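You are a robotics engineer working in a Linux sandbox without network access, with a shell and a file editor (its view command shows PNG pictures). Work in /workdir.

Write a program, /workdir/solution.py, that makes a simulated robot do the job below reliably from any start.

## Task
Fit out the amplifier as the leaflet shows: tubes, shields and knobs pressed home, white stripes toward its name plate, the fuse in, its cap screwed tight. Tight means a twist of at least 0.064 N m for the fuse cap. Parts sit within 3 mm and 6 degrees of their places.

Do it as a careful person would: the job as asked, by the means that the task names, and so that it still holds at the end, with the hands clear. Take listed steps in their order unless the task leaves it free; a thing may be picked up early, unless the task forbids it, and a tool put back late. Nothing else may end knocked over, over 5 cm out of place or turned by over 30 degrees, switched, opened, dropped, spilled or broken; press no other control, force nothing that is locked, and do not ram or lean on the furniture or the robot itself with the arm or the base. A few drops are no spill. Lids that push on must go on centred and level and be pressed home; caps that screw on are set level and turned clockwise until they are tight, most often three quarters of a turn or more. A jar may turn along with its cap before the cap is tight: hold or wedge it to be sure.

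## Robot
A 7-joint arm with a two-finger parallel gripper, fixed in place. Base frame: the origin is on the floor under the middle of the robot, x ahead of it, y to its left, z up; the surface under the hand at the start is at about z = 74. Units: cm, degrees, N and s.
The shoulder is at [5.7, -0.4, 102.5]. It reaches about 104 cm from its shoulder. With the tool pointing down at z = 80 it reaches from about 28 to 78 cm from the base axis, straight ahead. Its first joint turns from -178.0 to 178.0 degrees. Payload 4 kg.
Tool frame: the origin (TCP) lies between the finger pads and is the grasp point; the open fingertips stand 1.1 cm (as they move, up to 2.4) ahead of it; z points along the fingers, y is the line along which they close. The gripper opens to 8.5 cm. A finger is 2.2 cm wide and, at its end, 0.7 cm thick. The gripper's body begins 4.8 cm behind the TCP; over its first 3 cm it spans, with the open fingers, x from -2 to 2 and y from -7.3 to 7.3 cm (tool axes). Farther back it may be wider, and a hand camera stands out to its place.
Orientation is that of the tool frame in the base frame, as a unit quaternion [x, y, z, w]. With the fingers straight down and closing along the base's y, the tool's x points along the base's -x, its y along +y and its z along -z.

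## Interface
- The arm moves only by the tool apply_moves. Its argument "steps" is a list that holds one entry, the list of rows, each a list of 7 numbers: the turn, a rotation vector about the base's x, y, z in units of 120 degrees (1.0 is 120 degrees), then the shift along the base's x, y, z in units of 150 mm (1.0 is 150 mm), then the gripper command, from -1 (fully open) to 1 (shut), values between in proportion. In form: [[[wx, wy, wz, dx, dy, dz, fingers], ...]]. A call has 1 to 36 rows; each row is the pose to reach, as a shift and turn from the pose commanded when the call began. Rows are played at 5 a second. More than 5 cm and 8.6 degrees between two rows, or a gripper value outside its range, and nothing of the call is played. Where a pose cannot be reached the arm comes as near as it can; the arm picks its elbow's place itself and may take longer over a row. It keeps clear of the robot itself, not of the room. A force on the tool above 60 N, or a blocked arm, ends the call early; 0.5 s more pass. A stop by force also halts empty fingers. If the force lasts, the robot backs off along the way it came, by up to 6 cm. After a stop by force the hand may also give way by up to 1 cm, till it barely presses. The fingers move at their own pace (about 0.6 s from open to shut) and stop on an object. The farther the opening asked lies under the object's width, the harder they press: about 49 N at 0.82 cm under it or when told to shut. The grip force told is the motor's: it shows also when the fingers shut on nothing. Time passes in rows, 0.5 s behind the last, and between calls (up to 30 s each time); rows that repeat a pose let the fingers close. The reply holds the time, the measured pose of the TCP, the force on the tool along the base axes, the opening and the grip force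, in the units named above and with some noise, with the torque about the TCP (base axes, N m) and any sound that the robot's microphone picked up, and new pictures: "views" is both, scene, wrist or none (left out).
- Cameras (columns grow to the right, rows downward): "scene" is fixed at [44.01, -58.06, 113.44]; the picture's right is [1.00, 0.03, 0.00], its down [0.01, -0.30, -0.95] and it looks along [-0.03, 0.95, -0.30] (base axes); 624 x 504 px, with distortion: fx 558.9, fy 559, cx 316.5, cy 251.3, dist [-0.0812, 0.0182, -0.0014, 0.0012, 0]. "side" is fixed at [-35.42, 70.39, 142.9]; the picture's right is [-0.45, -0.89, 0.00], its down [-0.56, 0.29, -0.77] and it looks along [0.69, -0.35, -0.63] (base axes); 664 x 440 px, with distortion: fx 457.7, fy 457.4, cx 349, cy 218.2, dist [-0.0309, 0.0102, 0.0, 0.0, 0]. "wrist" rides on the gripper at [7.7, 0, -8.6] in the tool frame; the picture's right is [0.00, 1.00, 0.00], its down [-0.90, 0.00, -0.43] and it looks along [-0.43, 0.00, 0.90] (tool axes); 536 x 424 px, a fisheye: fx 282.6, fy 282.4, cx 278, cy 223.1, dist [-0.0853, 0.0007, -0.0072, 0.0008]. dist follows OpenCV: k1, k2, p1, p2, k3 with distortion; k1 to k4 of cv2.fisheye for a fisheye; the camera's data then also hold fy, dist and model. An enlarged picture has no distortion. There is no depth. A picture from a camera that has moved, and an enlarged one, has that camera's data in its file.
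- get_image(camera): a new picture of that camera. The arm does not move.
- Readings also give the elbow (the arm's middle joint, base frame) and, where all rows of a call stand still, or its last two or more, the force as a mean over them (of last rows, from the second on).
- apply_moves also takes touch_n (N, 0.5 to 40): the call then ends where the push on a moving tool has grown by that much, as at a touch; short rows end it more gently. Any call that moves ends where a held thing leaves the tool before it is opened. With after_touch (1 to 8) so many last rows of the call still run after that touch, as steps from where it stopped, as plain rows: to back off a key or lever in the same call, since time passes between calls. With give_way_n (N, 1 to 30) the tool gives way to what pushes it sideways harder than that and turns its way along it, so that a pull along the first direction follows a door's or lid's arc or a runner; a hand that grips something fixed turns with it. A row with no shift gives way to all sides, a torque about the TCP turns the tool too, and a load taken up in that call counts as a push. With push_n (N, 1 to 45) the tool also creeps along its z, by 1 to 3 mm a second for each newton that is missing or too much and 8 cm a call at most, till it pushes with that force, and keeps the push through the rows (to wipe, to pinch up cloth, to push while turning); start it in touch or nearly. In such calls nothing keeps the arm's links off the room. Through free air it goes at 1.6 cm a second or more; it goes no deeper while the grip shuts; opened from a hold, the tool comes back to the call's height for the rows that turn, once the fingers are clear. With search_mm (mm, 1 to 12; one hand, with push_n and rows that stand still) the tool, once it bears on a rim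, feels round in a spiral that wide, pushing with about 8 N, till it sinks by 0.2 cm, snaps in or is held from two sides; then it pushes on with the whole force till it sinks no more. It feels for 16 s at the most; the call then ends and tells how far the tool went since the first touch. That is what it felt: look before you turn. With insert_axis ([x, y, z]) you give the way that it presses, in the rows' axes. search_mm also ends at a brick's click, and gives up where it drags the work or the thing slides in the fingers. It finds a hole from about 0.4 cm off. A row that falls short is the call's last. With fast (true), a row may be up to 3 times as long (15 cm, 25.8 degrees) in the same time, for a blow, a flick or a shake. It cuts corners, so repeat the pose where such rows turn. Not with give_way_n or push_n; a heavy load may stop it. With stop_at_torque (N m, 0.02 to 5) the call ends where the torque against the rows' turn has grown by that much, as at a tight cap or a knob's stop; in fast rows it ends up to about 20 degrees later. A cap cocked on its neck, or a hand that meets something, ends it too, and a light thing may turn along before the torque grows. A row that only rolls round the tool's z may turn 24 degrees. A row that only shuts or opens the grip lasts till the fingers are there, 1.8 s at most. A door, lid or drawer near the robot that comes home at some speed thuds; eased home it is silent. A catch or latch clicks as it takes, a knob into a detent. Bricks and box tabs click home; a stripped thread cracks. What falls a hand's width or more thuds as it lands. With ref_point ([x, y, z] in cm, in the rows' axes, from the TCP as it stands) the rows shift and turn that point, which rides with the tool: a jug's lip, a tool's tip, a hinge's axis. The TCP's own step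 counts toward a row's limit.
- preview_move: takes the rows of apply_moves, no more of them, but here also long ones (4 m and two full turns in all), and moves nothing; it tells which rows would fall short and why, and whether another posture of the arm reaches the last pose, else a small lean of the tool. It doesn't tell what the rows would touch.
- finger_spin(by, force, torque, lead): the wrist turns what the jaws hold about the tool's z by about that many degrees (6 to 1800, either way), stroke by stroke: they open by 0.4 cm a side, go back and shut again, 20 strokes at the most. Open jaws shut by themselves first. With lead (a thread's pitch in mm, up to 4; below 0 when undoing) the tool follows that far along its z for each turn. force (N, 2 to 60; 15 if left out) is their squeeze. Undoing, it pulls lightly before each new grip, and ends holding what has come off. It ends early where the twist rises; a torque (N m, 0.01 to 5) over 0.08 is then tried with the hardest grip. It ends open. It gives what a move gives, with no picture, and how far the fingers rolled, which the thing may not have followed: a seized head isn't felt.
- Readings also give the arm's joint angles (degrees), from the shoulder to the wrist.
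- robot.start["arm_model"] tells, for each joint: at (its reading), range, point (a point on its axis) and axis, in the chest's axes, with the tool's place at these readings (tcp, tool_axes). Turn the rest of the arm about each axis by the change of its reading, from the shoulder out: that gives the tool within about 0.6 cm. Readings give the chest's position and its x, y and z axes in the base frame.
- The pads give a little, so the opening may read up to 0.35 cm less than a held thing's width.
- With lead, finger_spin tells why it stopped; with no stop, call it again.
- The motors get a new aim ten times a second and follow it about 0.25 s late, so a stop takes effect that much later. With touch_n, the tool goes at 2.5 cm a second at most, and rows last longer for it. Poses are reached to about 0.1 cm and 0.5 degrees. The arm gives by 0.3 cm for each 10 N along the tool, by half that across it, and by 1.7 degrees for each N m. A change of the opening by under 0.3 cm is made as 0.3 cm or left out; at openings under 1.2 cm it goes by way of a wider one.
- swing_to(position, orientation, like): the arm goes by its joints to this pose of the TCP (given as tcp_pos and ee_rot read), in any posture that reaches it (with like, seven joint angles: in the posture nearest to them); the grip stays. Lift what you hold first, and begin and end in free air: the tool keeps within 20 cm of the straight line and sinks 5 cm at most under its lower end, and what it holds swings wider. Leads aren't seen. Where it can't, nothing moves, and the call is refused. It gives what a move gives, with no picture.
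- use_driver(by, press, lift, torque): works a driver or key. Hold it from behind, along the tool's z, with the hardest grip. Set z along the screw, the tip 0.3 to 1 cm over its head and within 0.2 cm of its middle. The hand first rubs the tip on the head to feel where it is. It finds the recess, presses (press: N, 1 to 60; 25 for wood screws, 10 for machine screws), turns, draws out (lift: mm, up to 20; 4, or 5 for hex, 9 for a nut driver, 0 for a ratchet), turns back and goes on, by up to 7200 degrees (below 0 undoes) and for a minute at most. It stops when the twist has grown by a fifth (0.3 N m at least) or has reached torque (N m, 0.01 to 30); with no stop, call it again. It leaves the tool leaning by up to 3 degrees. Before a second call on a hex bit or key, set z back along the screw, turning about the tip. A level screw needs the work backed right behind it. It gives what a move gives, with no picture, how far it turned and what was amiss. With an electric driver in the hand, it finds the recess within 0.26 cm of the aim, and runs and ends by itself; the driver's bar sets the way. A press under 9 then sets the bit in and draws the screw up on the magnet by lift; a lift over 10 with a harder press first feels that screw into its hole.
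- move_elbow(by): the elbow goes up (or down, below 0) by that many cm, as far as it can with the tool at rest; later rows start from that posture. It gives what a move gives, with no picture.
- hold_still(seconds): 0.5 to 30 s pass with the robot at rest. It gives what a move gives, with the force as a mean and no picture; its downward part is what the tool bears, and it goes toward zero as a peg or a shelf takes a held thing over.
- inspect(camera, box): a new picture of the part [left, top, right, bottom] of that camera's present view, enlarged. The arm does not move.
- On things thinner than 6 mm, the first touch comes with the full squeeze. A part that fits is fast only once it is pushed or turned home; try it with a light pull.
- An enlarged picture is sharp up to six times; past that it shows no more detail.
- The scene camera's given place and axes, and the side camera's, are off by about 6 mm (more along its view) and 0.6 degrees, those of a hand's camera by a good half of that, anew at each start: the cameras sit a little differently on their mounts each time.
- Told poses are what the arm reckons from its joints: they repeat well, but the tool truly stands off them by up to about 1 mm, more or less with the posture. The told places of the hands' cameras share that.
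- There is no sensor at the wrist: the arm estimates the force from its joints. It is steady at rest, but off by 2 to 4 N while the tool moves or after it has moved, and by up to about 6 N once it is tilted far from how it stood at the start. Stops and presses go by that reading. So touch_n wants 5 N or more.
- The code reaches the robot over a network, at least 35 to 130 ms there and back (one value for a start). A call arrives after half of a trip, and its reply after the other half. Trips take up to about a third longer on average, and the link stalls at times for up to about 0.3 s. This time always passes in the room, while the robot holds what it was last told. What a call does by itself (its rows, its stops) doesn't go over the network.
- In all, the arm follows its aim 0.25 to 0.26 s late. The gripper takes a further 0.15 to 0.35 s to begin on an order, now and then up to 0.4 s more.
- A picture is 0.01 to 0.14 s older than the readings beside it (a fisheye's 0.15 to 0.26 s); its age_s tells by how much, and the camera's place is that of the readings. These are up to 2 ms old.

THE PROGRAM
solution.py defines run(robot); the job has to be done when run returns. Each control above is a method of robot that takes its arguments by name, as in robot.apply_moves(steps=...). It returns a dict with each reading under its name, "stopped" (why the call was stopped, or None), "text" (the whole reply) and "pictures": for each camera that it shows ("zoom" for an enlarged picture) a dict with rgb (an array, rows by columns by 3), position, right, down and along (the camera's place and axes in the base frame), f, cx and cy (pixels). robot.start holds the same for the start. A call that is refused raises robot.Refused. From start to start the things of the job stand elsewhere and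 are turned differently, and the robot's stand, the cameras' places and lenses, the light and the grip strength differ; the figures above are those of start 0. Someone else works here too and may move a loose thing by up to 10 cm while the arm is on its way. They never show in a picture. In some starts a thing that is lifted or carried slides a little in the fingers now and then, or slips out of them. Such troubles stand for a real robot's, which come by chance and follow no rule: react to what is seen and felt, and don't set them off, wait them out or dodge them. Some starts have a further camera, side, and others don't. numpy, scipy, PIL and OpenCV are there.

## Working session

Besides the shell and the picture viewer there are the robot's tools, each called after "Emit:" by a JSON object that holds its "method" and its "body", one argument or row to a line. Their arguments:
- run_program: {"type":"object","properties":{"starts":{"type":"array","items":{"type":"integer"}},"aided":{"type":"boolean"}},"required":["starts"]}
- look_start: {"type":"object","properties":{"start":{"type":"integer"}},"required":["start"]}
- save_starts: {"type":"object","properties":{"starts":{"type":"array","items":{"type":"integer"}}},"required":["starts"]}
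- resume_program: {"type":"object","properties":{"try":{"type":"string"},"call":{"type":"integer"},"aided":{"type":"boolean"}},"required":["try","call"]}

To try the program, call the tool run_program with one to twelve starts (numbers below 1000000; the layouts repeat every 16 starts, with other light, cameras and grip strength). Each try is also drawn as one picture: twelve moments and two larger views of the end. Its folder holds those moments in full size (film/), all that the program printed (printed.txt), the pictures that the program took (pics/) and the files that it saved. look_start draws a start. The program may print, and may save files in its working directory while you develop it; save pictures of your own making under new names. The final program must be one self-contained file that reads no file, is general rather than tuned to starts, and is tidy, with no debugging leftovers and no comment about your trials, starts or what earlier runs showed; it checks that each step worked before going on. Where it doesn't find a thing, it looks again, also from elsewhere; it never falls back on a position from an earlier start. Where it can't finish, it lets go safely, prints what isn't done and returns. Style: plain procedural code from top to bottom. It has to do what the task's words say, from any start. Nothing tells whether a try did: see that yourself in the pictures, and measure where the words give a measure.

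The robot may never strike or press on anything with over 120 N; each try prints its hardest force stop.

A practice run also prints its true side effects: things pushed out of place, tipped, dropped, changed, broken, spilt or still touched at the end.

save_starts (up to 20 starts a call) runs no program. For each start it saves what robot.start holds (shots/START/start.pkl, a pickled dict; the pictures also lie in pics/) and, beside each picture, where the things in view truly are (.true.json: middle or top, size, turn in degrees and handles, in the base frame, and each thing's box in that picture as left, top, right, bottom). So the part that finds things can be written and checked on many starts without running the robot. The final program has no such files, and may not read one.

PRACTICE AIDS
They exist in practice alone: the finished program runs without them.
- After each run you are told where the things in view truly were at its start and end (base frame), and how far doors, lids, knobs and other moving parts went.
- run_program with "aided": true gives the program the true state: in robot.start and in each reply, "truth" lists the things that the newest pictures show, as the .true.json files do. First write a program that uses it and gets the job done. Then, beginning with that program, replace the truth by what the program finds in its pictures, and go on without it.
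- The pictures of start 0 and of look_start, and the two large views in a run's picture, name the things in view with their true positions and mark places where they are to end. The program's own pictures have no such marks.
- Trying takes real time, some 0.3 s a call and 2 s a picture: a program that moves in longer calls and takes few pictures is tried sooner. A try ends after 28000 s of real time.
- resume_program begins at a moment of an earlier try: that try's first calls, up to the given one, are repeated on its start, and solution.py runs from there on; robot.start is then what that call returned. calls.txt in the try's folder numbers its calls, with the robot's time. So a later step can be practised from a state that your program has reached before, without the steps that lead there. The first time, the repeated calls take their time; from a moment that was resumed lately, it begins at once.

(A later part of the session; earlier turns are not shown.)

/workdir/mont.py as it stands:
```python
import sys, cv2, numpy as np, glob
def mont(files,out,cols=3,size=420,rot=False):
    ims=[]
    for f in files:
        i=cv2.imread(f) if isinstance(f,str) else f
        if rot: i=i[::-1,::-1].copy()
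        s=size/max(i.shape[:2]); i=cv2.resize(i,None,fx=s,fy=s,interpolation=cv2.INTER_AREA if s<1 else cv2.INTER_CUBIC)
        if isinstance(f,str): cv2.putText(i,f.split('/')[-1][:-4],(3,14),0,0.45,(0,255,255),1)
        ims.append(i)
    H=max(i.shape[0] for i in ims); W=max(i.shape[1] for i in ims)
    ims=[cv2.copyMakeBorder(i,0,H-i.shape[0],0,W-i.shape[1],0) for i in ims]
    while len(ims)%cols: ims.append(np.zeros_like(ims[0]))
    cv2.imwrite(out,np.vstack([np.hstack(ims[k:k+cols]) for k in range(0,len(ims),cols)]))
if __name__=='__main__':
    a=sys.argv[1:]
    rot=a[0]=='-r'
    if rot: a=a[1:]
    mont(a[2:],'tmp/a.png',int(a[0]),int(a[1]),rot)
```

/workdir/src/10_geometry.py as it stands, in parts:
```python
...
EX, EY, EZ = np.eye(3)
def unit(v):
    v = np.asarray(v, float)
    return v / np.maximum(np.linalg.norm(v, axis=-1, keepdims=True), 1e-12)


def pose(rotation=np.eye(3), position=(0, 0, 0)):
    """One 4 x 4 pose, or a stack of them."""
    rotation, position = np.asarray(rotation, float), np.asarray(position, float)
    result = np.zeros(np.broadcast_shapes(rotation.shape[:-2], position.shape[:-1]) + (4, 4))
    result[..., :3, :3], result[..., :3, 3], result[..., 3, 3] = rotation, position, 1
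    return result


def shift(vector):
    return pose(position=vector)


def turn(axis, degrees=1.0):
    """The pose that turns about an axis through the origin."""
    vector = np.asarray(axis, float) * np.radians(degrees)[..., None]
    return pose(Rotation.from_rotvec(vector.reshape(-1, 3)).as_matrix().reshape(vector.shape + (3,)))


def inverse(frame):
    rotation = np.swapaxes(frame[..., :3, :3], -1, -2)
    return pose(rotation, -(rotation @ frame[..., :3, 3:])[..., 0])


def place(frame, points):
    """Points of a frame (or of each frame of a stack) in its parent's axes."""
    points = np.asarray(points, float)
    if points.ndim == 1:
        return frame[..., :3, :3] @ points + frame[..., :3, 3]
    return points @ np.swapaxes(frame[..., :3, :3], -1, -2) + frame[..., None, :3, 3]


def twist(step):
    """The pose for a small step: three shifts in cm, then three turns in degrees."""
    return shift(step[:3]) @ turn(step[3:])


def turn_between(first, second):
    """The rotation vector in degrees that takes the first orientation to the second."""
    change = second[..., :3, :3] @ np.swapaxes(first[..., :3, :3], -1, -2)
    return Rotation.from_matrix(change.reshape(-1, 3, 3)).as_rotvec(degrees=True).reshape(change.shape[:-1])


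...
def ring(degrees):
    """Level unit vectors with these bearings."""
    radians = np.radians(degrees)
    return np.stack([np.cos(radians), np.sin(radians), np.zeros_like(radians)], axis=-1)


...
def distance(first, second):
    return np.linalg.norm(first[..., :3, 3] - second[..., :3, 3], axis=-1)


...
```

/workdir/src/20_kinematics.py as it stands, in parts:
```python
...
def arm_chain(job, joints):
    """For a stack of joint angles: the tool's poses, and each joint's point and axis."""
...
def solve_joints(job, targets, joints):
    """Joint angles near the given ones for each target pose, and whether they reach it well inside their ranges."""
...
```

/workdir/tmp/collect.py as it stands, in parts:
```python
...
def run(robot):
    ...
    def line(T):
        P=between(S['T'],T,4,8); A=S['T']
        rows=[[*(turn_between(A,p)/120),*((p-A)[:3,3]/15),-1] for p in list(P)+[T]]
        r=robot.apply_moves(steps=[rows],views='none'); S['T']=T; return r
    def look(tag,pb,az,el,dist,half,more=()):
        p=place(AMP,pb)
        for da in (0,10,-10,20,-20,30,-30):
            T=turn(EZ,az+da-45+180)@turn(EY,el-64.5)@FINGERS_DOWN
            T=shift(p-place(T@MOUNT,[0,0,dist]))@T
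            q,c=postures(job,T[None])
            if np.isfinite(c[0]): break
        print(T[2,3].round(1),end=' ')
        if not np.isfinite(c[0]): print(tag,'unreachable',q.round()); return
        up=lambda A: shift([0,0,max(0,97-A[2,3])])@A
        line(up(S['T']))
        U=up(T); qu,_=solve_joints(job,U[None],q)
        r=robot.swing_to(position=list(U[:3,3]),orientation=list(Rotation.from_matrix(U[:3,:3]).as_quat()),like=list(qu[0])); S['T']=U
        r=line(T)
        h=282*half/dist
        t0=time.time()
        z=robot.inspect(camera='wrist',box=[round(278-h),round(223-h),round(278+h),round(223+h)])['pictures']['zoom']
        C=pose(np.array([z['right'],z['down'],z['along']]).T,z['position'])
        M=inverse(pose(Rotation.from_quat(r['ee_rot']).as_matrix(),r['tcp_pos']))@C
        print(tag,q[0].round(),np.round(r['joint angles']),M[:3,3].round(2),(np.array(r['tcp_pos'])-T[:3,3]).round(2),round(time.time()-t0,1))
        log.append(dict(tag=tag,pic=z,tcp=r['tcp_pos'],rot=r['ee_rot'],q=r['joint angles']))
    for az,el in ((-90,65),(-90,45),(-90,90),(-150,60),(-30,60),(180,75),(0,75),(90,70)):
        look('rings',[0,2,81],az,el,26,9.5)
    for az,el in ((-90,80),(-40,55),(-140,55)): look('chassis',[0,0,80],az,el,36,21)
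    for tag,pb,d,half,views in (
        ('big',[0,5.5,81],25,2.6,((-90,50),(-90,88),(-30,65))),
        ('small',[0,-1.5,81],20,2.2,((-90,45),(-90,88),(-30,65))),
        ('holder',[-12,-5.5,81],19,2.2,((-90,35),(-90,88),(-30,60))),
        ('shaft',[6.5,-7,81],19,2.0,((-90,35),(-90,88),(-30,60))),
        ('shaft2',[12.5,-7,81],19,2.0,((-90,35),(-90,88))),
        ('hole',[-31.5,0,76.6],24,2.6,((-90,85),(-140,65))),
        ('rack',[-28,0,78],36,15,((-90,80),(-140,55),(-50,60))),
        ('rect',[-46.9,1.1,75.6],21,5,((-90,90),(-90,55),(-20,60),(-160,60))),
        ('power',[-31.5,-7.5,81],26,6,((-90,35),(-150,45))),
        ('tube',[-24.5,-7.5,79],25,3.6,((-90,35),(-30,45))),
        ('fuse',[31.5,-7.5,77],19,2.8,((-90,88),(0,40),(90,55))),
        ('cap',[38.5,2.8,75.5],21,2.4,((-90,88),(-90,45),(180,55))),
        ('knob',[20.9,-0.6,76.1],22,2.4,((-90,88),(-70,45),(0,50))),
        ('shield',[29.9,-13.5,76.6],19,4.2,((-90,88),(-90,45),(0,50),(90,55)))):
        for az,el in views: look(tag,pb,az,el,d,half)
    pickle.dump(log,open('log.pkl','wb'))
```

```bash
cd /workdir; d=$(ls -d runs/* | tail -1); echo $d; head -40 $d/printed.txt
```

```text
runs/006_start0
95.9 rings [  41.   26.   -0.   90.    0.   65. -156.] [  42.   26.    1.   90.   -0.   65. -156.] [ 7.7  -0.07 -8.64] [ 0.04 -0.01 -0.02] 0.8
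93.8 rings [  35.   11.   -1.  121.  -12.   31. -151.] [  36.   11.    0.  121.  -12.   31. -151.] [ 7.69 -0.09 -8.63] [ 0.02  0.02 -0.05] 1.2
95.9 rings [  51.   51.    1.   47.   10.  104. -155.] [  52.   51.    4.   48.    8.  104. -154.] [ 7.7  -0.04 -8.64] [-0.02 -0.01 -0.01] 0.7
95.5 rings [ 50.  25.   0.  92.   5.  61. 113.] [ 49.  25.  -1.  91.   5.  62. 112.] [ 7.6  -0.02 -8.65] [ 0.03  0.01 -0.06] 0.6
95.5 rings [  35.   26.   -0.   91.   -5.   62. -108.] [  36.   26.    1.   91.   -5.   62. -108.] [ 7.76 -0.01 -8.65] [-0.02 -0.01 -0.03] 0.7
96.3 rings [ 37.  30.  -1.  83. -11.  69. 102.] [ 35.  30.  -4.  83.  -9.  68. 100.] [ 7.56  0.04 -8.67] [-0.07  0.   -0.01] 0.7
96.3 rings [ 49.  29.   1.  84.  11.  68. -98.] [ 49.  29.   1.  84.  10.  68. -97.] [ 7.8  -0.01 -8.63] [-0.01  0.01 -0.02] 0.8
96.1 rings [43. 28. -0. 86. -0. 61.  2.] [42. 28. -1. 86.  0. 61.  2.] [ 7.71  0.08 -8.63] [ 0.04  0.04 -0.  ] 0.7
105.1 chassis [  46.   33.    0.   63.    5.   99. -160.] [  47.   32.    2.   63.    4.   99. -160.] [ 7.7  -0.08 -8.63] [-0.02  0.01 -0.02] 0.9
102.3 chassis [  23.   13.   -1.   96.  -10.   68. -105.] [  22.   13.   -2.   96.   -9.   68. -106.] [ 7.75 -0.06 -8.63] [-0.02  0.02  0.06] 0.8
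102.3 chassis [ 62.  12.   0.  98.   9.  66. 110.] [ 58.  12.  -5.  98.  11.  66. 108.] [ 7.64 -0.04 -8.61] [-0.02 -0.   -0.02] 0.8
93.8 big [  38.   19.   -0.  107.   -6.   40. -159.] [  40.   19.    2.  107.   -7.   40. -158.] [ 7.65 -0.02 -8.65] [-0.02 -0.03 -0.02] 0.7
95.0 big [  50.   56.    1.   39.   10.  106. -154.] [  51.   56.    3.   39.    8.  106. -153.] [ 7.72 -0.05 -8.62] [0.04 0.02 0.  ] 0.6
95.0 big [  40.   32.    0.   80.    0.   68. -116.] [  41.   32.    0.   80.    0.   68. -115.] [ 7.74 -0.07 -8.62] [-0.07 -0.03 -0.02] 0.7
89.6 small [  36.   16.   -1.  124.  -15.   22. -149.] [  35.   16.   -2.  124.  -14.   22. -150.] [ 7.65 -0.08 -8.65] [-0.01 -0.01 -0.06] 1.0
90.0 small [  51.   47.    1.   67.    9.   87. -158.] [  51.   47.    2.   67.    9.   88. -157.] [ 7.73 -0.07 -8.61] [-0.05 -0.03  0.02] 0.7
90.5 small [  42.   28.   -0.   97.    1.   55. -117.] [  42.   28.   -0.   97.    1.   55. -118.] [ 7.71 -0.07 -8.64] [-0.01 -0.02  0.02] 0.6
88.2 holder [ 84.  18.   4. 132.  63.  26.  67.] [ 89.  18.  10. 132.  61.  24.  70.] [ 7.62 -0.13 -8.61] [-0.02  0.04 -0.02] 0.7
89.0 holder [ 50.  44.  -1.  76.  -9.  82. 158.] [ 50.  44.  -1.  76.  -9.  82. 158.] [ 7.65 -0.05 -8.66] [ 0.02 -0.   -0.01] 0.7
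89.5 holder [  55.   24.   -0.  107.   -5.   46. -127.] [  54.   24.   -1.  107.   -4.   46. -127.] [ 7.75 -0.05 -8.59] [-0.01  0.01  0.02] 0.7
88.2 shaft [  4.  19.  -3. 131. -57.  31. -62.] [  1.  19.  -7. 131. -56.  31. -62.] [ 7.68 -0.09 -8.64] [-0.08 -0.07 -0.04] 0.8
89.0 shaft [  42.   42.    1.   80.    9.   80. -160.] [  43.   42.    2.   80.    8.   80. -159.] [ 7.68 -0.08 -8.63] [-0.06 -0.04 -0.05] 0.6
89.5 shaft [  28.   23.   -0.  108.   -6.   48. -100.] [ 28.  23.   0. 108.  -6.  48. -99.] [ 7.73 -0.03 -8.63] [0.03 0.01 0.02] 0.6
88.2 shaft2 [ -2.  20.  -4. 130. -58.  30. -65.] [ -4.  20.  -6. 129. -57.  29. -66.] [ 7.67 -0.11 -8.65] [-0.03 -0.08 -0.08] 0.9
89.0 shaft2 [  33.   44.    1.   75.    8.   83. -161.] [  35.   44.    4.   76.    7.   83. -159.] [ 7.69 -0.1  -8.66] [ 0.02 -0.02 -0.  ] 0.6
89.8 hole [ 71.  59.  -0.  40.  -9.  99. 154.] [ 70.  60.  -4.  40.  -6.  99. 152.] [ 7.69 -0.05 -8.63] [ 0.03  0.   -0.09] 0.6
89.7 hole [79. 41. -0. 75. -1. 64. 96.] [79. 41. -1. 76. -0. 64. 95.] [ 7.62 -0.07 -8.64] [-0.04 -0.01 -0.02] 0.6
103.1 rack [ 71.  44.  -0.  47.  -7. 104. 153.] [ 69.  44.  -4.  47.  -5. 104. 152.] [ 7.66 -0.06 -8.65] [ 0.02 -0.02 -0.03] 0.7
100.3 rack [92. 33.  0. 70.  9. 78. 81.] [91. 33. -1. 70. 10. 79. 81.] [ 7.61 -0.04 -8.65] [ 0.04 -0.02  0.  ] 0.7
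101.2 rack [  68.   19.   -0.   91.   -2.   67. -152.] [  69.   18.    1.   91.   -2.   67. -152.] [ 7.75 -0.08 -8.62] [-0.03 -0.01  0.01] 0.7
85.5 rect unreachable [[ 75.  81.  -1.   0. -23. 110. 114.]]
85.6 rect [ 93.  50.   0.  66.   8.  58. 128.] [ 93.  50.  -0.  66.   8.  59. 128.] [ 7.65 -0.04 -8.64] [ 0.01  0.01 -0.06] 0.7
85.8 rect [  86.   52.   -0.   60.   -2.   64. -150.] [  87.   52.    2.   61.   -4.   64. -149.] [ 7.78 -0.07 -8.65] [-0.07  0.05 -0.04] 0.7
85.8 rect [92. 62.  0. 38.  4. 82. 63.] [91. 62. -1. 38.  5. 82. 62.] [ 7.59 -0.01 -8.61] [-0.03 -0.06  0.  ] 0.7
92.2 Traceback (most recent call last):
  File "<frozen runpy>", line 203, in _run_module_as_main
  File "<frozen runpy>", line 88, in _run_code
  File "solution.py", line 191, in run
```

```bash
cd /workdir; python3 - <<'E'
s=open('/workdir/tmp/collect.py').read()
a=s.index("        U=up(T); qu"); b=s.index("        r=line(T)\n")
s=s[:a]+"""        U=up(T); qu,_=solve_joints(job,U[None],q)
        q0=np.array(S['q']); n=int(np.abs(qu[0]-q0).max()/1.0)+2
        P=arm_chain(job,q0+np.linspace(0,1,n)[:,None]*(qu[0]-q0))[0]
        W=[S['T']]
        for a,b in zip(P[:-1],P[1:]):
            if distance(W[-1],b)>9 or np.linalg.norm(turn_between(W[-1],b))>16: W.append(a)
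        W=W[1:]+[U]
        for k in range(0,len(W),9):
            A=S['T']; rows=[[*(turn_between(A,p)/120),*((p-A)[:3,3]/15),-1] for p in W[k:k+9]]
            t0=time.time(); r=robot.apply_moves(steps=[rows],views='none',fast=True); S['T']=W[k:k+9][-1]; print('  rows',len(rows),r['t'],round(time.time()-t0,1),r['stopped'],r['joint angles'])
"""+s[b:]
s=s.replace("S['T']=T; return r","S['T']=T; S['q']=r['joint angles']; return r")
a=s.index("    for az,el in ((-90,65)"); b=s.index("    for tag,pb,d,half,views")
s=s[:a]+s[b:]
a=s.index("        ('big'"); b=s.index("        ('power'")
s=s[:a]+s[b:]
s=s.replace("        ('fuse',","        ('pins',[-46.9,-2.2,75.6],22,2.4,((-90,30),(-110,50))),\n        ('fuse',")
open('/workdir/tmp/collect2.py','w').write(s)
s=s.replace('#LIB',open('/workdir/src/10_geometry.py').read()+open('/workdir/src/20_kinematics.py').read())
open('/workdir/solution.py','w').write(s)
E
cp runs/006_start0/printed.txt tmp/printed6.txt; ls runs/006_start0/pics/*zoom.png | wc -l
```

```text
33
```

Emit:
{"method": "run_program", "body": {
  "starts": [0]
}}

```text
start 0: the program ran to its end; ended at 116 s after 85 calls; force stops 0; side effects: none; picture: runs/007_start0/film.png
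truly, at the start (base frame, cm): glass fuse middle [57.6, 4.6, 76.8], turned -45.0 degrees; rectifier tube middle [8.3, 66.1, 75.6], turned 136.0 degrees; black power tube middle [13.1, 49.1, 80.6], turned -45.0 degrees; black power tube middle [23.7, 59.8, 80.6], turned -45.0 degrees; small glass tube middle [18.0, 44.2, 78.7], turned -45.0 degrees; tube shield middle [46.6, 7.6, 76.6], turned -136.0 degrees; small glass tube middle [23.3, 49.5, 78.7], turned -45.0 degrees; tube shield middle [52.3, 1.5, 76.6], turned -40.0 degrees; small glass tube middle [28.6, 54.8, 78.7], turned -45.0 degrees; tube shield middle [68.3, 23.4, 76.6], turned 139.0 degrees; control knob middle [55.1, 17.0, 76.1], turned -36.0 degrees; control knob middle [70.4, 28.3, 74.9], turned 139.0 degrees; fuse cap middle [69.9, 6.9, 75.5], turned -49.0 degrees; amplifier chassis middle [40.7, 32.2, 81.2], turned -45.0 degrees; amplifier board middle [40.7, 32.2, 75.3], turned -45.0 degrees
truly, at the end (base frame, cm): glass fuse middle [57.6, 4.6, 76.8], turned -45.0 degrees; rectifier tube middle [8.3, 66.1, 75.6], turned 136.0 degrees; black power tube middle [13.1, 49.1, 80.6], turned -45.0 degrees; black power tube middle [23.7, 59.8, 80.6], turned -45.0 degrees; small glass tube middle [18.0, 44.2, 78.7], turned -45.0 degrees; tube shield middle [46.6, 7.6, 76.6], turned -136.0 degrees; small glass tube middle [23.3, 49.5, 78.7], turned -45.0 degrees; tube shield middle [52.3, 1.5, 76.6], turned -40.0 degrees; small glass tube middle [28.6, 54.8, 78.7], turned -45.0 degrees; tube shield middle [68.3, 23.4, 76.6], turned 139.0 degrees; control knob middle [55.1, 17.0, 76.1], turned -36.0 degrees; control knob middle [70.4, 28.3, 74.9], turned 139.0 degrees; fuse cap middle [69.9,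 6.9, 75.5], turned -49.0 degrees; amplifier chassis middle [40.7, 32.2, 81.2], turned -45.0 degrees; amplifier board middle [40.7, 32.2, 75.3], turned -45.0 degrees; orange t-shirt middle [91.3, 8.5, 77.6], its own corners (two of the hem, then the upper outer ends) [[97.2, 3.3, 74.5], [91.5, 7.8, 74.5], [94.7, 19.0, 74.5], [89.7, -0.8, 74.5]], the middle of its top edge [86.9, 16.1, 74.9], 20% lying open
-15.  86. -35.] [-21.  62. -38.  56.  15.  86. -52.] [ 7.77 -0.01 -8.65] [-0.04 -0.03  0.02] 0.7
85.4   rows 6 55.7 1.6 None [-12.5, 49.0, -52.0, 62.4, 38.8, 93.2, 13.2]
fuse [10. 46.  0. 74.  6. 68. 33.] [-13.  56. -49.  73.  43.  79.   7.] [ 7.68  0.08 -8.64] [-0.01 -0.02 -0.06] 0.7
85.5   rows 9 61.1 2.3 None [14.6, 70.5, 27.3, 3.9, -8.1, 118.0, -95.5]
  rows 2 62.1 1.3 None [18.8, 70.1, 37.3, 4.3, -14.6, 117.1, -112.3]
cap [  18.   71.    1.   22.   19.   99. -121.] [  26.   69.   39.   32.  -15.   93. -111.] [ 7.72 -0.09 -8.6 ] [-1.08 -0.31 -0.48] 0.8
84.8   rows 4 67.6 2.0 None [13.1, 35.0, 30.7, 80.6, -39.2, 61.8, -106.3]
cap [  -5.   43.   -1.   85.  -21.   41. -116.] [ 10.  44.  25.  89. -47.  47. -95.] [ 7.69 -0.1  -8.63] [-1.1  -0.34 -0.49] 0.7
85.5   rows 9 73.3 2.1 None [-5.3, 39.6, -19.0, 70.0, 9.0, 66.9, -5.5]
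  rows 9 75.8 2.6 None [-8.7, 49.6, -50.9, 61.4, 46.7, 81.6, 99.9]
cap [ 12.  49.   1.  69.   9.  58. 118.] [ -9.  56. -46.  72.  51.  68.  93.] [ 7.6   0.02 -8.62] [-1.11 -0.33 -0.46] 0.7
87.1   rows 9 81.2 2.7 None [37.4, 55.9, 55.6, 54.1, -29.5, 96.1, 0.1]
  rows 9 84.1 2.7 None [45.9, 64.8, 79.9, 45.4, -47.2, 116.1, -128.9]
knob [  25.   58.    1.   48.    8.   95. -160.] [  48.   68.   69.   55.  -43.  102. -130.] [ 7.68 -0.06 -8.64] [-1.12 -0.31 -0.49] 0.8
86.1   rows 4 89.2 1.8 None [38.9, 25.3, 51.3, 102.9, -45.0, 62.5, -83.5]
knob [  2.  31.  -2. 107. -28.  36. -97.] [ 32.  35.  42. 111. -59.  51. -68.] [ 7.68 -0.04 -8.64] [-1.08 -0.38 -0.49] 0.7
86.6   rows 5 94.3 2.2 None [23.8, 42.4, 33.4, 65.7, -31.6, 90.2, -36.3]
knob [  8.  47.  -1.  71. -12.  71. -48.] [ 23.  48.  31.  75. -34.  76. -31.] [ 7.74 -0.04 -8.66] [-1.17 -0.29 -0.39] 0.7
84.6   rows 7 100.0 1.9 None [40.9, 52.3, 67.1, 69.2, -26.6, 96.2, -115.2]
shield [  12.   49.    1.   73.   12.   78. -152.] [  41.   60.   62.   78.  -32.   82. -115.] [ 7.65 -0.09 -8.64] [-1.13 -0.3  -0.51] 0.8
84.5   rows 4 104.7 1.3 None [31.4, 20.5, 59.9, 111.6, -44.5, 59.0, -84.3]
shield [-15.  28.  -3. 118. -34.  28. -93.] [ 20.  34.  48. 121. -67.  48. -60.] [ 7.66 -0.05 -8.59] [-1.09 -0.34 -0.49] 1.1
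84.8   rows 6 109.8 1.6 None [0.5, 34.6, 13.2, 76.0, -16.0, 83.6, -28.7]
shield [ -7.  43.  -0.  84. -10.  65. -34.] [ -0.  43.  12.  86. -18.  66. -25.] [ 7.75 -0.01 -8.67] [-1.07 -0.29 -0.52] 0.7
85.0   rows 6 114.8 2.0 None [-0.5, 31.6, -12.7, 80.5, 12.7, 77.3, 31.3]
shield [ 7. 40.  0. 88.  7. 60. 34.] [  0.  40. -11.  90.  15.  60.  28.] [ 7.69  0.09 -8.64] [-1.09 -0.31 -0.49] 0.7
```

```bash
cd /workdir; d=$(ls -d runs/* | tail -1); echo $d; python3 mont.py -r 6 268 $(ls runs/006_start0/pics/*zoom.png | tail -n +10)
```

```text
runs/007_start0
```

View /workdir/tmp/a.png

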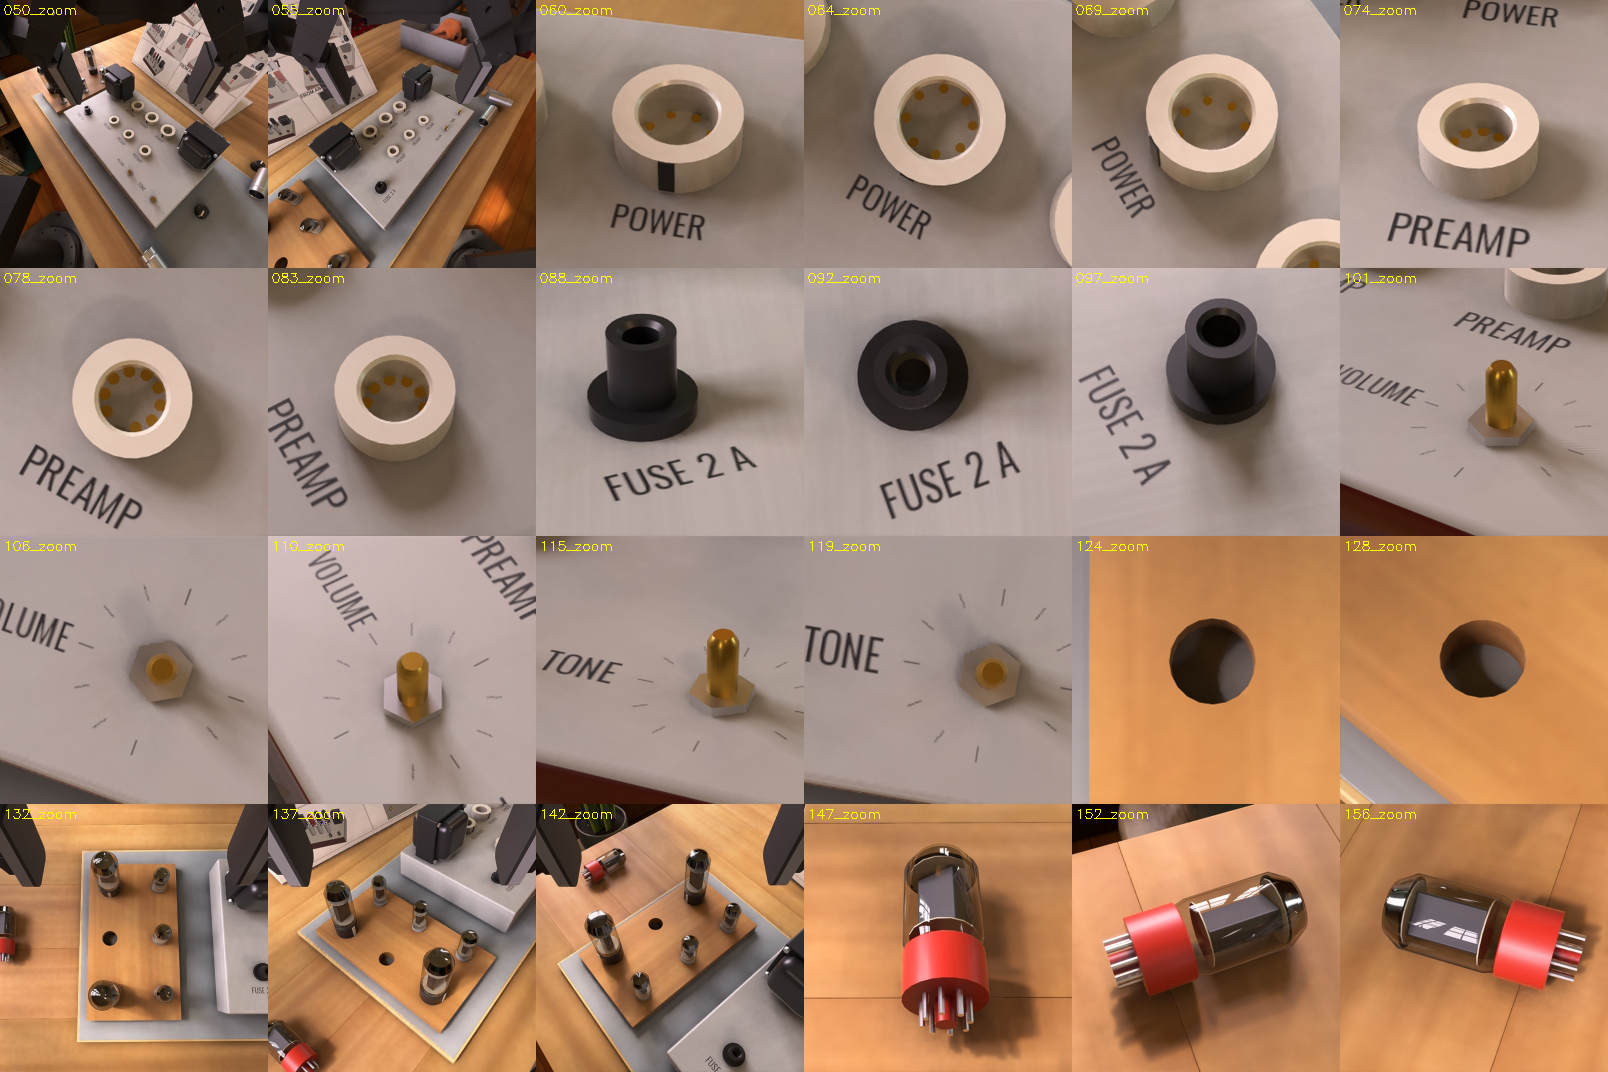

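```bash
cd /workdir; python3 mont.py -r 6 268 $(ls runs/007_start0/pics/*zoom.png)
```

```text
(no output)
```

View /workdir/tmp/a.png

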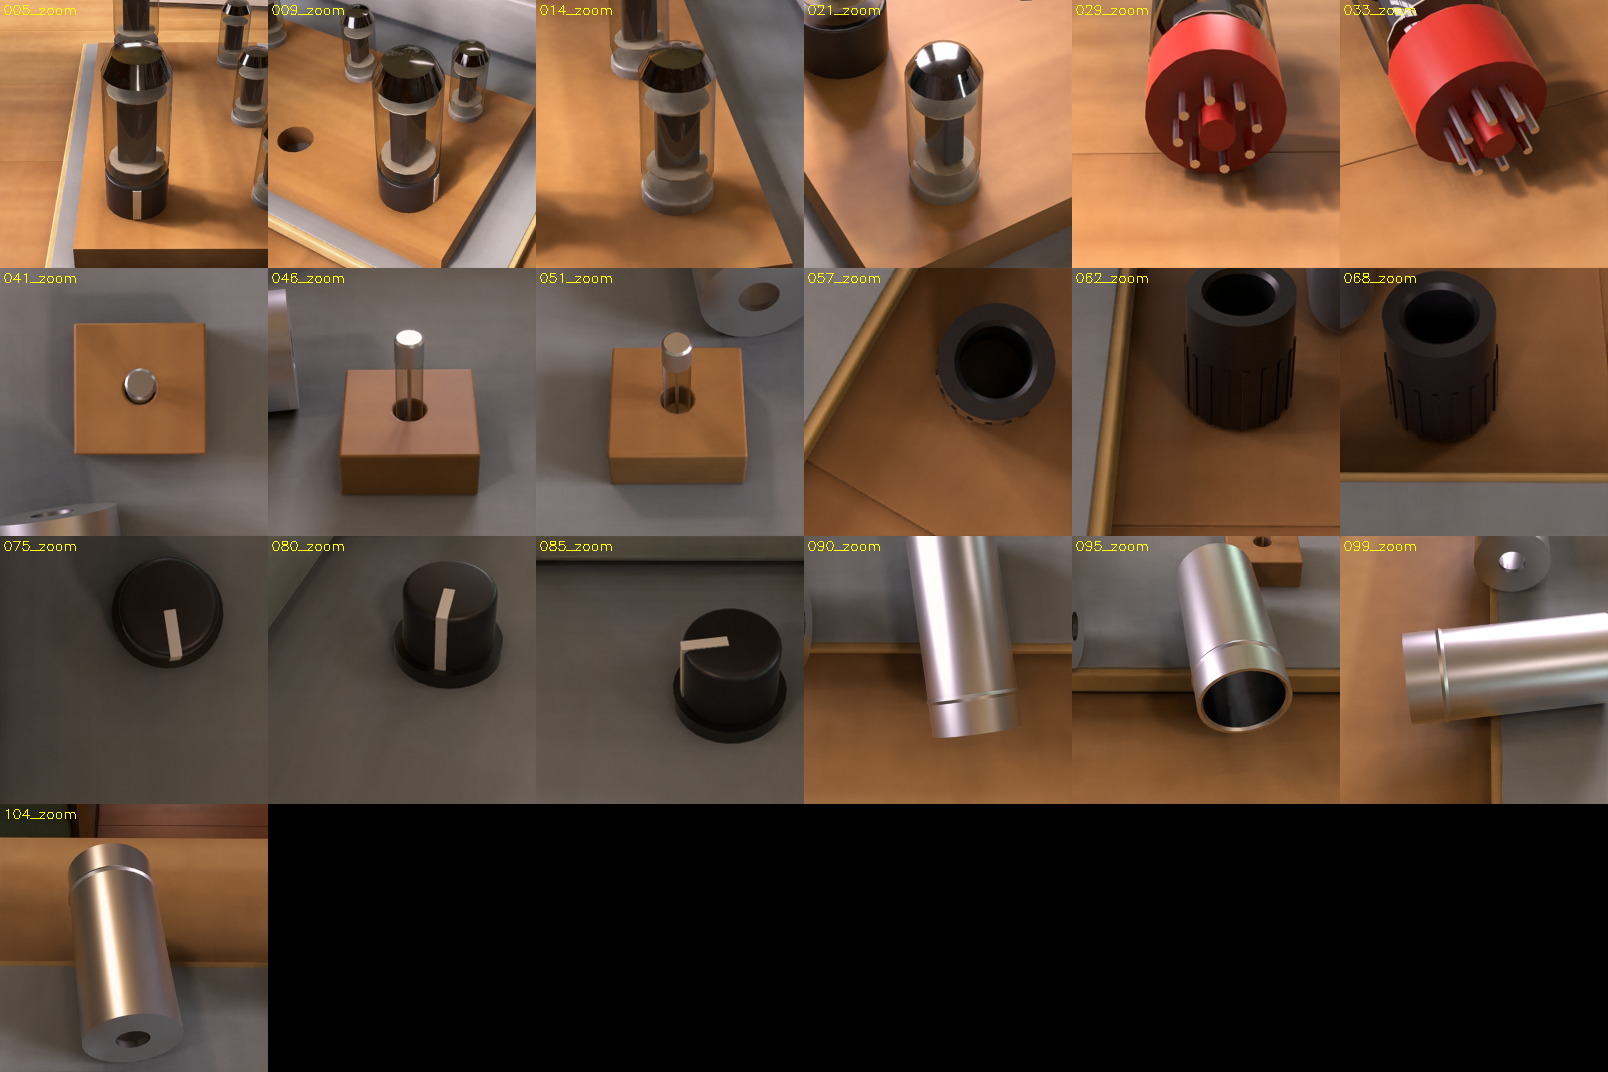

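```bash
cd /workdir
cat > tmp/meas.py <<'E'
import cv2, json, glob, numpy as np, pickle
from types import SimpleNamespace
from scipy.spatial.transform import Rotation
from scipy.optimize import least_squares
exec(open('/workdir/src/10_geometry.py').read())
np.set_printoptions(precision=3,suppress=True,linewidth=200)
def load(f):
    c=json.load(open(f[:-4]+'.json')); im=cv2.imread(f)
    return SimpleNamespace(name=f,bgr=im,tone=cv2.GaussianBlur(np.sqrt(im.astype('f4')+8),(0,0),0.8),told=pose(Rotation.from_matrix(np.array([c['right'],c['down'],c['along']]).T).as_matrix(),c['position']),f=c['f'],c=np.array([c['cx'],c['cy']]))
A=[load(f) for f in sorted(glob.glob('/workdir/runs/006_start0/pics/*zoom.png'))]
B=[load(f) for f in sorted(glob.glob('/workdir/runs/007_start0/pics/*zoom.png'))]
def proj(s,M,P):
    d=place(M,P); return s.f*d[:,:2]/d[:,2:]+s.c
def edges(s,M,P,T,w):
    u=proj(s,M,P); t=unit(proj(s,M,P+0.01*T)-u); n=np.c_[t[:,1],-t[:,0]]
    k=np.arange(-w-1,w+2)
    prof=0
    for a in (-1.5,0,1.5):
        q=(u[:,None]+k[None,:,None]*n[:,None]+a*t[:,None]).astype('f4')
        prof=prof+cv2.remap(s.tone,q[...,0],q[...,1],cv2.INTER_LINEAR,borderMode=cv2.BORDER_REPLICATE)/3
    g=np.linalg.norm(prof[:,2:]-prof[:,:-2],axis=2)
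    i=np.argmax((g*np.exp(-0.5*(k[1:-1]/w)**2))[:,1:-1],1)+1; r=np.arange(len(P))
    a,b,c=g[r,i-1],g[r,i],g[r,i+1]
    off=k[1:-1][i]+np.clip(0.5*(a-c)/np.minimum(a-2*b+c,-1e-6),-1,1)
    ok=(b>0.3)&(b>=a)&(b>=c)&(u.min(1)>3)&(u.max(1)<532)
    return u+off[:,None]*n,n,ok
def circ(x,y,z,r,n=48):
    e=ring(np.arange(n)*360/n); return e*r+[x,y,z], np.cross(EZ,e)
def solve(shots,model,x0,ws,verbose=True,prior=None):
    """model(x,k,shot)->(M,P,T,use)"""
    x=np.array(x0,float)
    for w in ws:
        obs=[]
        for k,s in enumerate(shots):
            M,P,T,use=model(x,k,s); q,n,ok=edges(s,M,P,T,max(3,int(w*s.f/20))); obs.append((q,n,ok&use))
        def res(x,sep=False):
            o=[]
            for k,s in enumerate(shots):
                M,P,T,use=model(x,k,s); q,n,ok=obs[k]; o.append((((proj(s,M,P)-q)*n).sum(1)*place(M,P)[:,2]/s.f)[ok])
            if sep: return o
            return np.concatenate(o+[(x-x0)*(1e-3 if prior is None else prior)])
        x=least_squares(res,x,loss='cauchy',f_scale=w/5).x
    if verbose: print('median abs resid mm',np.array([10*np.median(np.abs(o)) for o in res(x,True)]))
    return x
def draw(shots,model,x,out='tmp/a.png',cols=4,size=400):
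    import sys; sys.path.insert(0,'/workdir'); from mont import mont
    ims=[]
    for k,s in enumerate(shots):
        M,P,T,use=model(x,k,s); im=(255*(s.bgr/255)**0.7).astype('u1')
        for u in proj(s,M,P)[use]: cv2.circle(im,tuple(np.round(u*16).astype(int)),20,(0,255,0),-1,cv2.LINE_AA,4)
        ims.append(im)
    mont(ims,out,cols,size,True)
AMP0=shift([40.7,32.2,0])@turn(EZ,-45)
E
cat > tmp/m1.py <<'E'
exec(open('/workdir/tmp/meas.py').read())
def model(x,k,s):
    M=inverse(s.told@twist(x[:6]))@AMP0@twist([x[6],x[7],0,0,0,x[8]])
    dx,yb,ys,zb,zs,rb,rs=x[9:16]
    c=[circ(i*dx,5.5,zb,rb) for i in(-1,0,1)]+[circ(i*dx,ys,zs,rs) for i in(-1,0,1)]
    P=np.vstack([a for a,b in c]);T=np.vstack([b for a,b in c])
    return M,P,T,np.ones(len(P),bool)
x0=[0]*9+[5,5.5,-1.5,81,80.8,1.5,1.2]
draw(A[:8],model,np.array(x0,float),'tmp/b.png')
x=solve(A[:8],model,x0,[0.5,0.4,0.3,0.2,0.1,0.08,0.06]); print(x)
draw(A[:8],model,x)
E
python3 tmp/m1.py
```

```text
median abs resid mm [  nan 0.001 0.001 0.003 0.001 0.001   nan 0.001]
[  0.003  -0.122  26.202 -34.329 -13.567   2.127   0.048  -3.505  -0.017   0.003   5.5     5.492  80.777  80.782   0.002   0.001]
numpy/_core/fromnumeric.py:3860: RuntimeWarning: Mean of empty slice.
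  return _methods._mean(a, axis=axis, dtype=dtype,
numpy/_core/_methods.py:144: RuntimeWarning: invalid value encountered in scalar divide
  ret = ret.dtype.type(ret / rcount)
```

View /workdir/tmp/a.png

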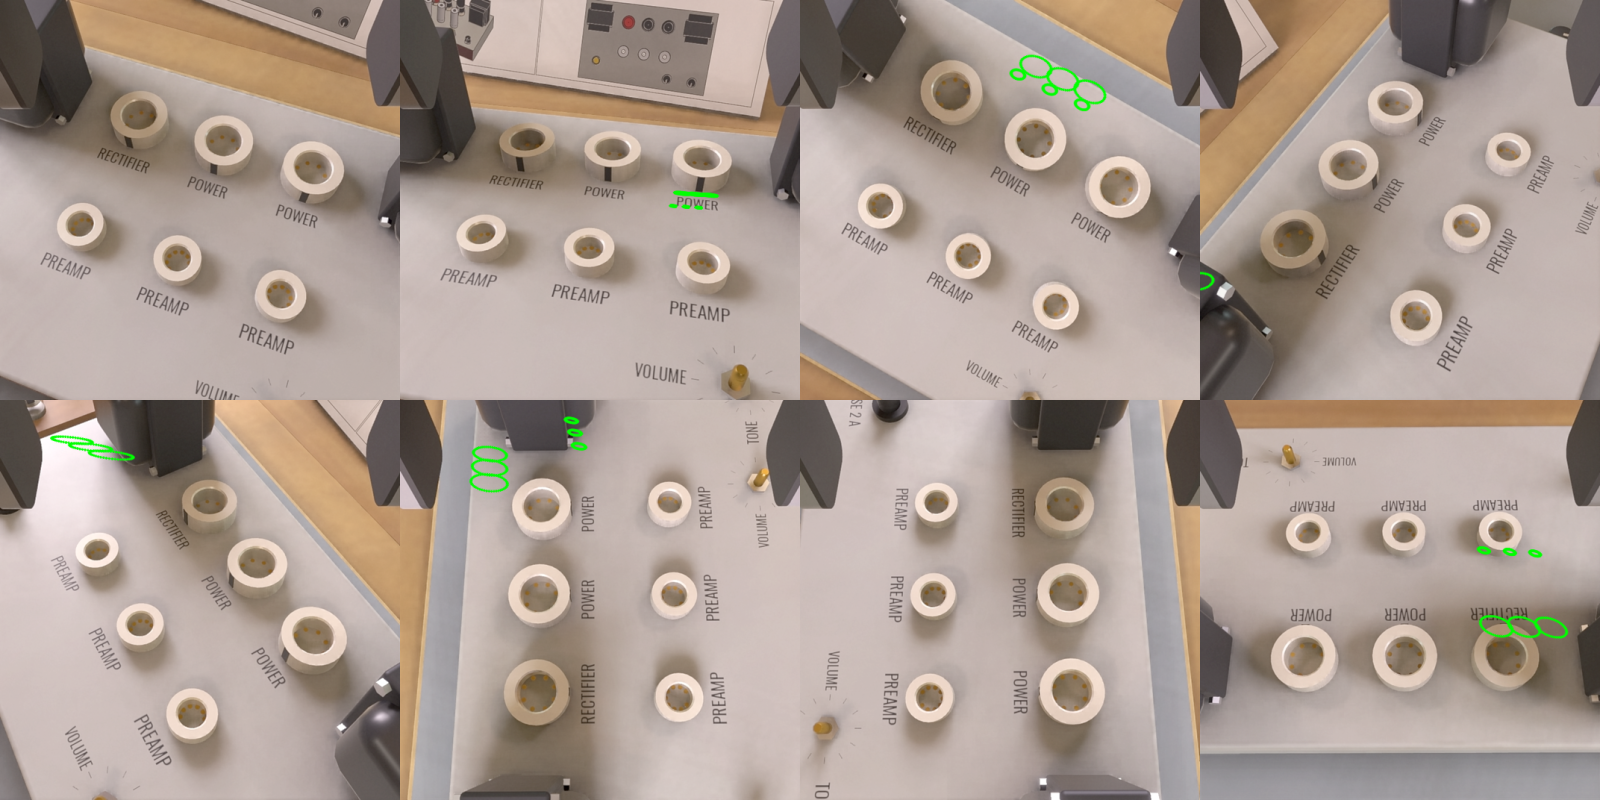

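```bash
cd /workdir; sed -i 's/\*place(M,P)\[:,2\]\/s.f)/*22\/s.f)/' tmp/meas.py; cat > tmp/m1.py <<'E'
exec(open('/workdir/tmp/meas.py').read())
# triangulate ring centres from hand-picked pixels of the montage (rotated, 400 px)
def ray(s,u):
    u=535-np.array(u)*536/400; d=s.told[:3,:3]@np.r_[(u-s.c)/s.f,1]; return s.told[:3,3],unit(d)
def tri(L):
    H=0;b=0
    for o,d in L: Q=np.eye(3)-np.outer(d,d); H=H+Q; b=b+Q@o
    return place(inverse(AMP0),np.linalg.solve(H,b))
pts={'R':[(139,116),(151,92),(93,239),(209,98),(136,292),(264,107)],'P2':[(312,168),(318,186),(195,101),(314,237),(141,108),(271,291)],
's0':[(81,223),(80,205),(216,314),(96,149),(278,298),(136,104)],'s2':[(280,294),(255,305),(308,152),(192,313),(268,103),(130,298)]}
for n,p in pts.items(): print(n,tri([ray(A[k],u) for k,u in zip((0,2,3,4,5,6),p)]))
E
python3 tmp/m1.py
```

```text
R [-4.908  5.374 81.982]
P2 [ 5.079  5.444 81.922]
s0 [-5.175 -1.621 81.722]
s2 [ 5.386 -1.576 81.56 ]
```

```bash
cd /workdir; cat > tmp/m1.py <<'E'
exec(open('/workdir/tmp/meas.py').read())
def model(x,k,s):
    M=inverse(s.told@twist(x[:6]))@AMP0@twist([x[6],x[7],0,0,0,x[8]])
    dx,ds,ys,zb,zs,rb,rs=x[9:16]
    c=[circ(i*dx,5.5,zb,rb) for i in(-1,0,1)]+[circ(i*ds,ys,zs,rs) for i in(-1,0,1)]
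    P=np.vstack([a for a,b in c]);T=np.vstack([b for a,b in c])
    return M,P,T,np.ones(len(P),bool)
x0=[0]*9+[5,5.25,-1.5,81.9,81.6,1.6,1.2]
x=solve(A[:8],model,x0,[0.3,0.3,0.2,0.2,0.1,0.08,0.06]); print(x)
draw(A[:8],model,x)
E
python3 tmp/m1.py
```

```text
median abs resid mm [0.061 0.046 0.047 0.098 0.077 0.074 0.067 0.076]
[ 0.057 -0.307 -5.257  0.062  0.342  0.295  0.023  0.605  0.059  6.155  6.509 -3.137 81.525 81.171  1.956  1.449]
```

View /workdir/tmp/a.png

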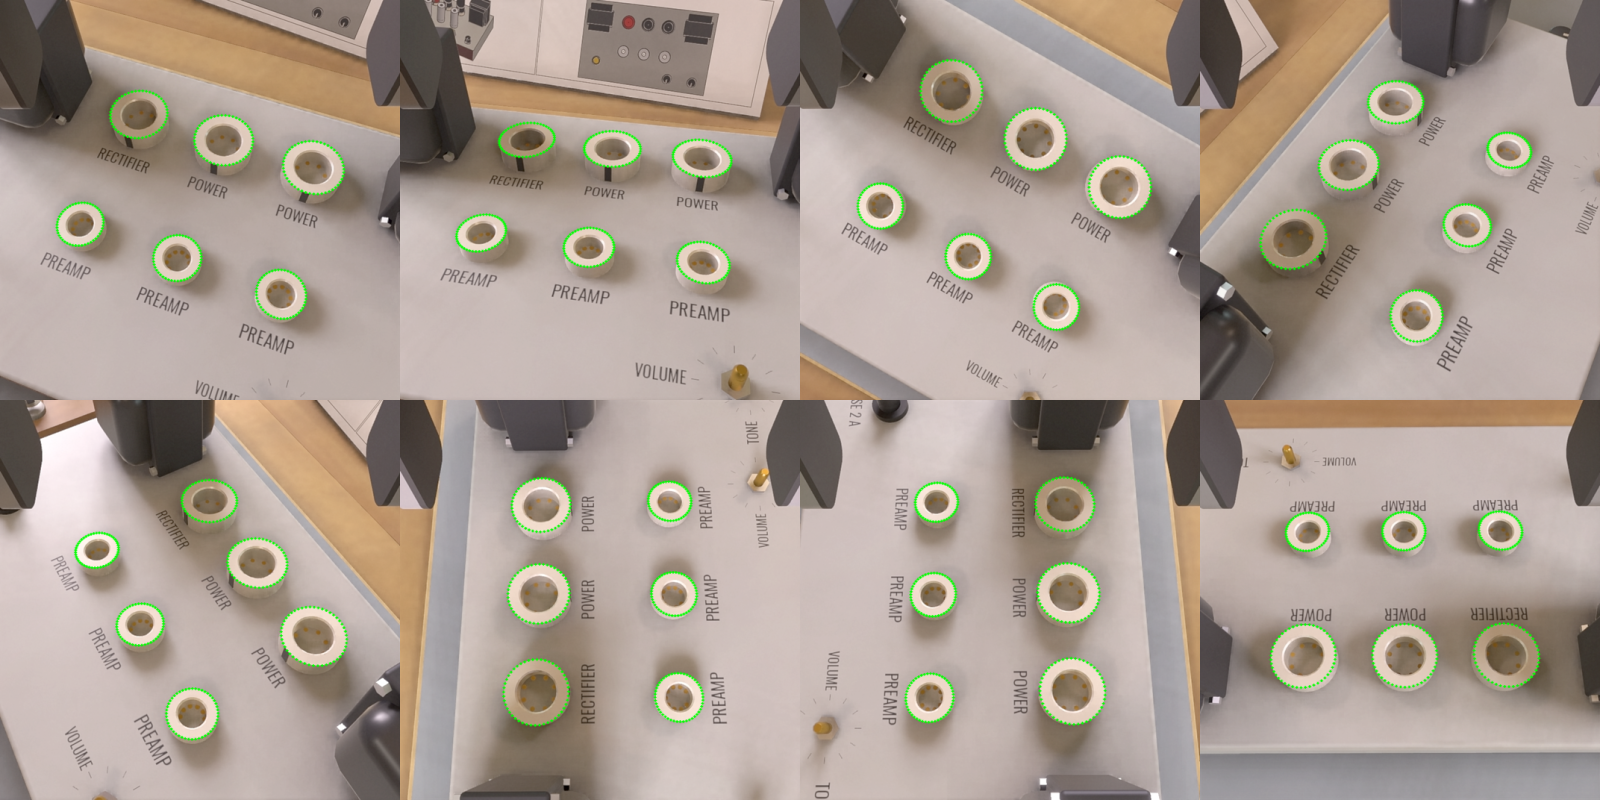

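```bash
cd /workdir; cat > tmp/m1.py <<'E'
exec(open('/workdir/tmp/meas.py').read())
def rect(x0,x1,y0,y1,z,n=30):
    t=np.linspace(0.08,0.92,n)[:,None]; C=np.array([[x0,y0,z],[x1,y0,z],[x1,y1,z],[x0,y1,z]])
    return np.vstack([C[i]+t*(C[(i+1)%4]-C[i]) for i in range(4)]), np.vstack([np.tile(unit(C[(i+1)%4]-C[i]),(n,1)) for i in range(4)])
def cat(c): 
    P=np.vstack([a for a,b in c]);T=np.vstack([b for a,b in c]); return P,T,np.ones(len(P),bool)
def model(x,k,s):
    M=inverse(s.told@twist(x[:6]))@AMP0@twist([x[6],x[7],0,0,0,x[8]])
    dx,ds,ys,zb,zs,rb,rs=x[9:16]
    c=[circ(i*dx,5.5,zb,rb) for i in(-1,0,1)]+[circ(i*ds,ys,zs,rs) for i in(-1,0,1)]
    return (M,)+cat(c)
if __name__=='__main__':
    x0=np.array([0,-0.2,0,0,0.3,0.3,0,0,0,5,5.3,-1.5,81.9,81.6,1.6,1.18])
    pr=np.full(16,1e-3); pr[2]=3
    x=solve(A[:8],model,x0,[0.2,0.1],prior=pr); print(x)
    x=solve(A[:17],model,x,[0.2,0.15,0.1,0.08,0.06]); print(x)
E
python3 tmp/m1.py
```

```text
median abs resid mm [0.051 0.087 0.069 0.102 0.043 0.121 0.094 0.088]
[ 0.051 -0.283 -0.     0.029  0.332  0.32   0.029 -0.081  0.026  5.123  5.42  -1.69  81.422 81.124  1.628  1.206]
median abs resid mm [0.045 0.074 0.046 0.104 0.031 0.077 0.083 0.077 0.044 0.051 0.151 0.256 0.245 0.364 0.283 0.052 0.243]
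[-0.032 -0.366 -0.405 -0.136  0.515  0.235  0.031 -0.031  0.136  5.206  5.507 -1.8   81.433 81.121  1.655  1.224]
```

```bash
cd /workdir; cat > tmp/m2.py <<'E'
__name__='x'
exec(open('/workdir/tmp/m1.py').read())
names='dx ds ys zb zs rb rs yb zc hx hy hz hr fr fz sx1 sx2 sy sz sr rackz rh rx cw cd'.split()
v0=dict(dx=5.2,ds=5.5,ys=-1.8,zb=81.43,zs=81.12,rb=1.65,rs=1.22,yb=5.5,zc=80.2,hx=-12,hy=-5.5,hz=82.2,hr=0.65,fr=1.05,fz=80.6,sx1=6.5,sx2=12.5,sy=-7,sz=81.9,sr=0.18,rackz=76.6,rh=1.0,rx=-31.5,cw=17,cd=10)
def ray(s,u):
    u=535-np.array(u)*2.0; C=s.told@twist([-0.03,-0.36,-0.4,-0.136,0.515,0.235]); d=C[:3,:3]@np.r_[(u-s.c)/s.f,1]; return C[:3,3],unit(d)
def tri(L):
    H=0;b=0
    for o,d in L: Q=np.eye(3)-np.outer(d,d); H=H+Q; b=b+Q@o
    return place(inverse(AMP0),np.linalg.solve(H,b))
print('holder',tri([ray(A[17],(641-536,330-268)),ray(A[18],(910-804,373-268)),ray(A[19],(1221-1072,327-268))]))
print('shaft',tri([ray(A[20],(1501-1340,363-268)),ray(A[21],(161,669-536)),ray(A[22],(412-268,660-536))]))
print('shaft2',tri([ray(A[23],(723-536,634-536)),ray(A[24],(992-804,673-536))]))
print('hole',tri([ray(A[25],(1212-1072,661-536)),ray(A[26],(1482-1340,658-536))]))
E
python3 tmp/m2.py
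```

```text
holder [-12.456  -5.041  82.092]
shaft [ 7.035 -7.188 81.735]
shaft2 [13.556 -7.206 81.732]
hole [-31.494  -0.106  76.632]
```

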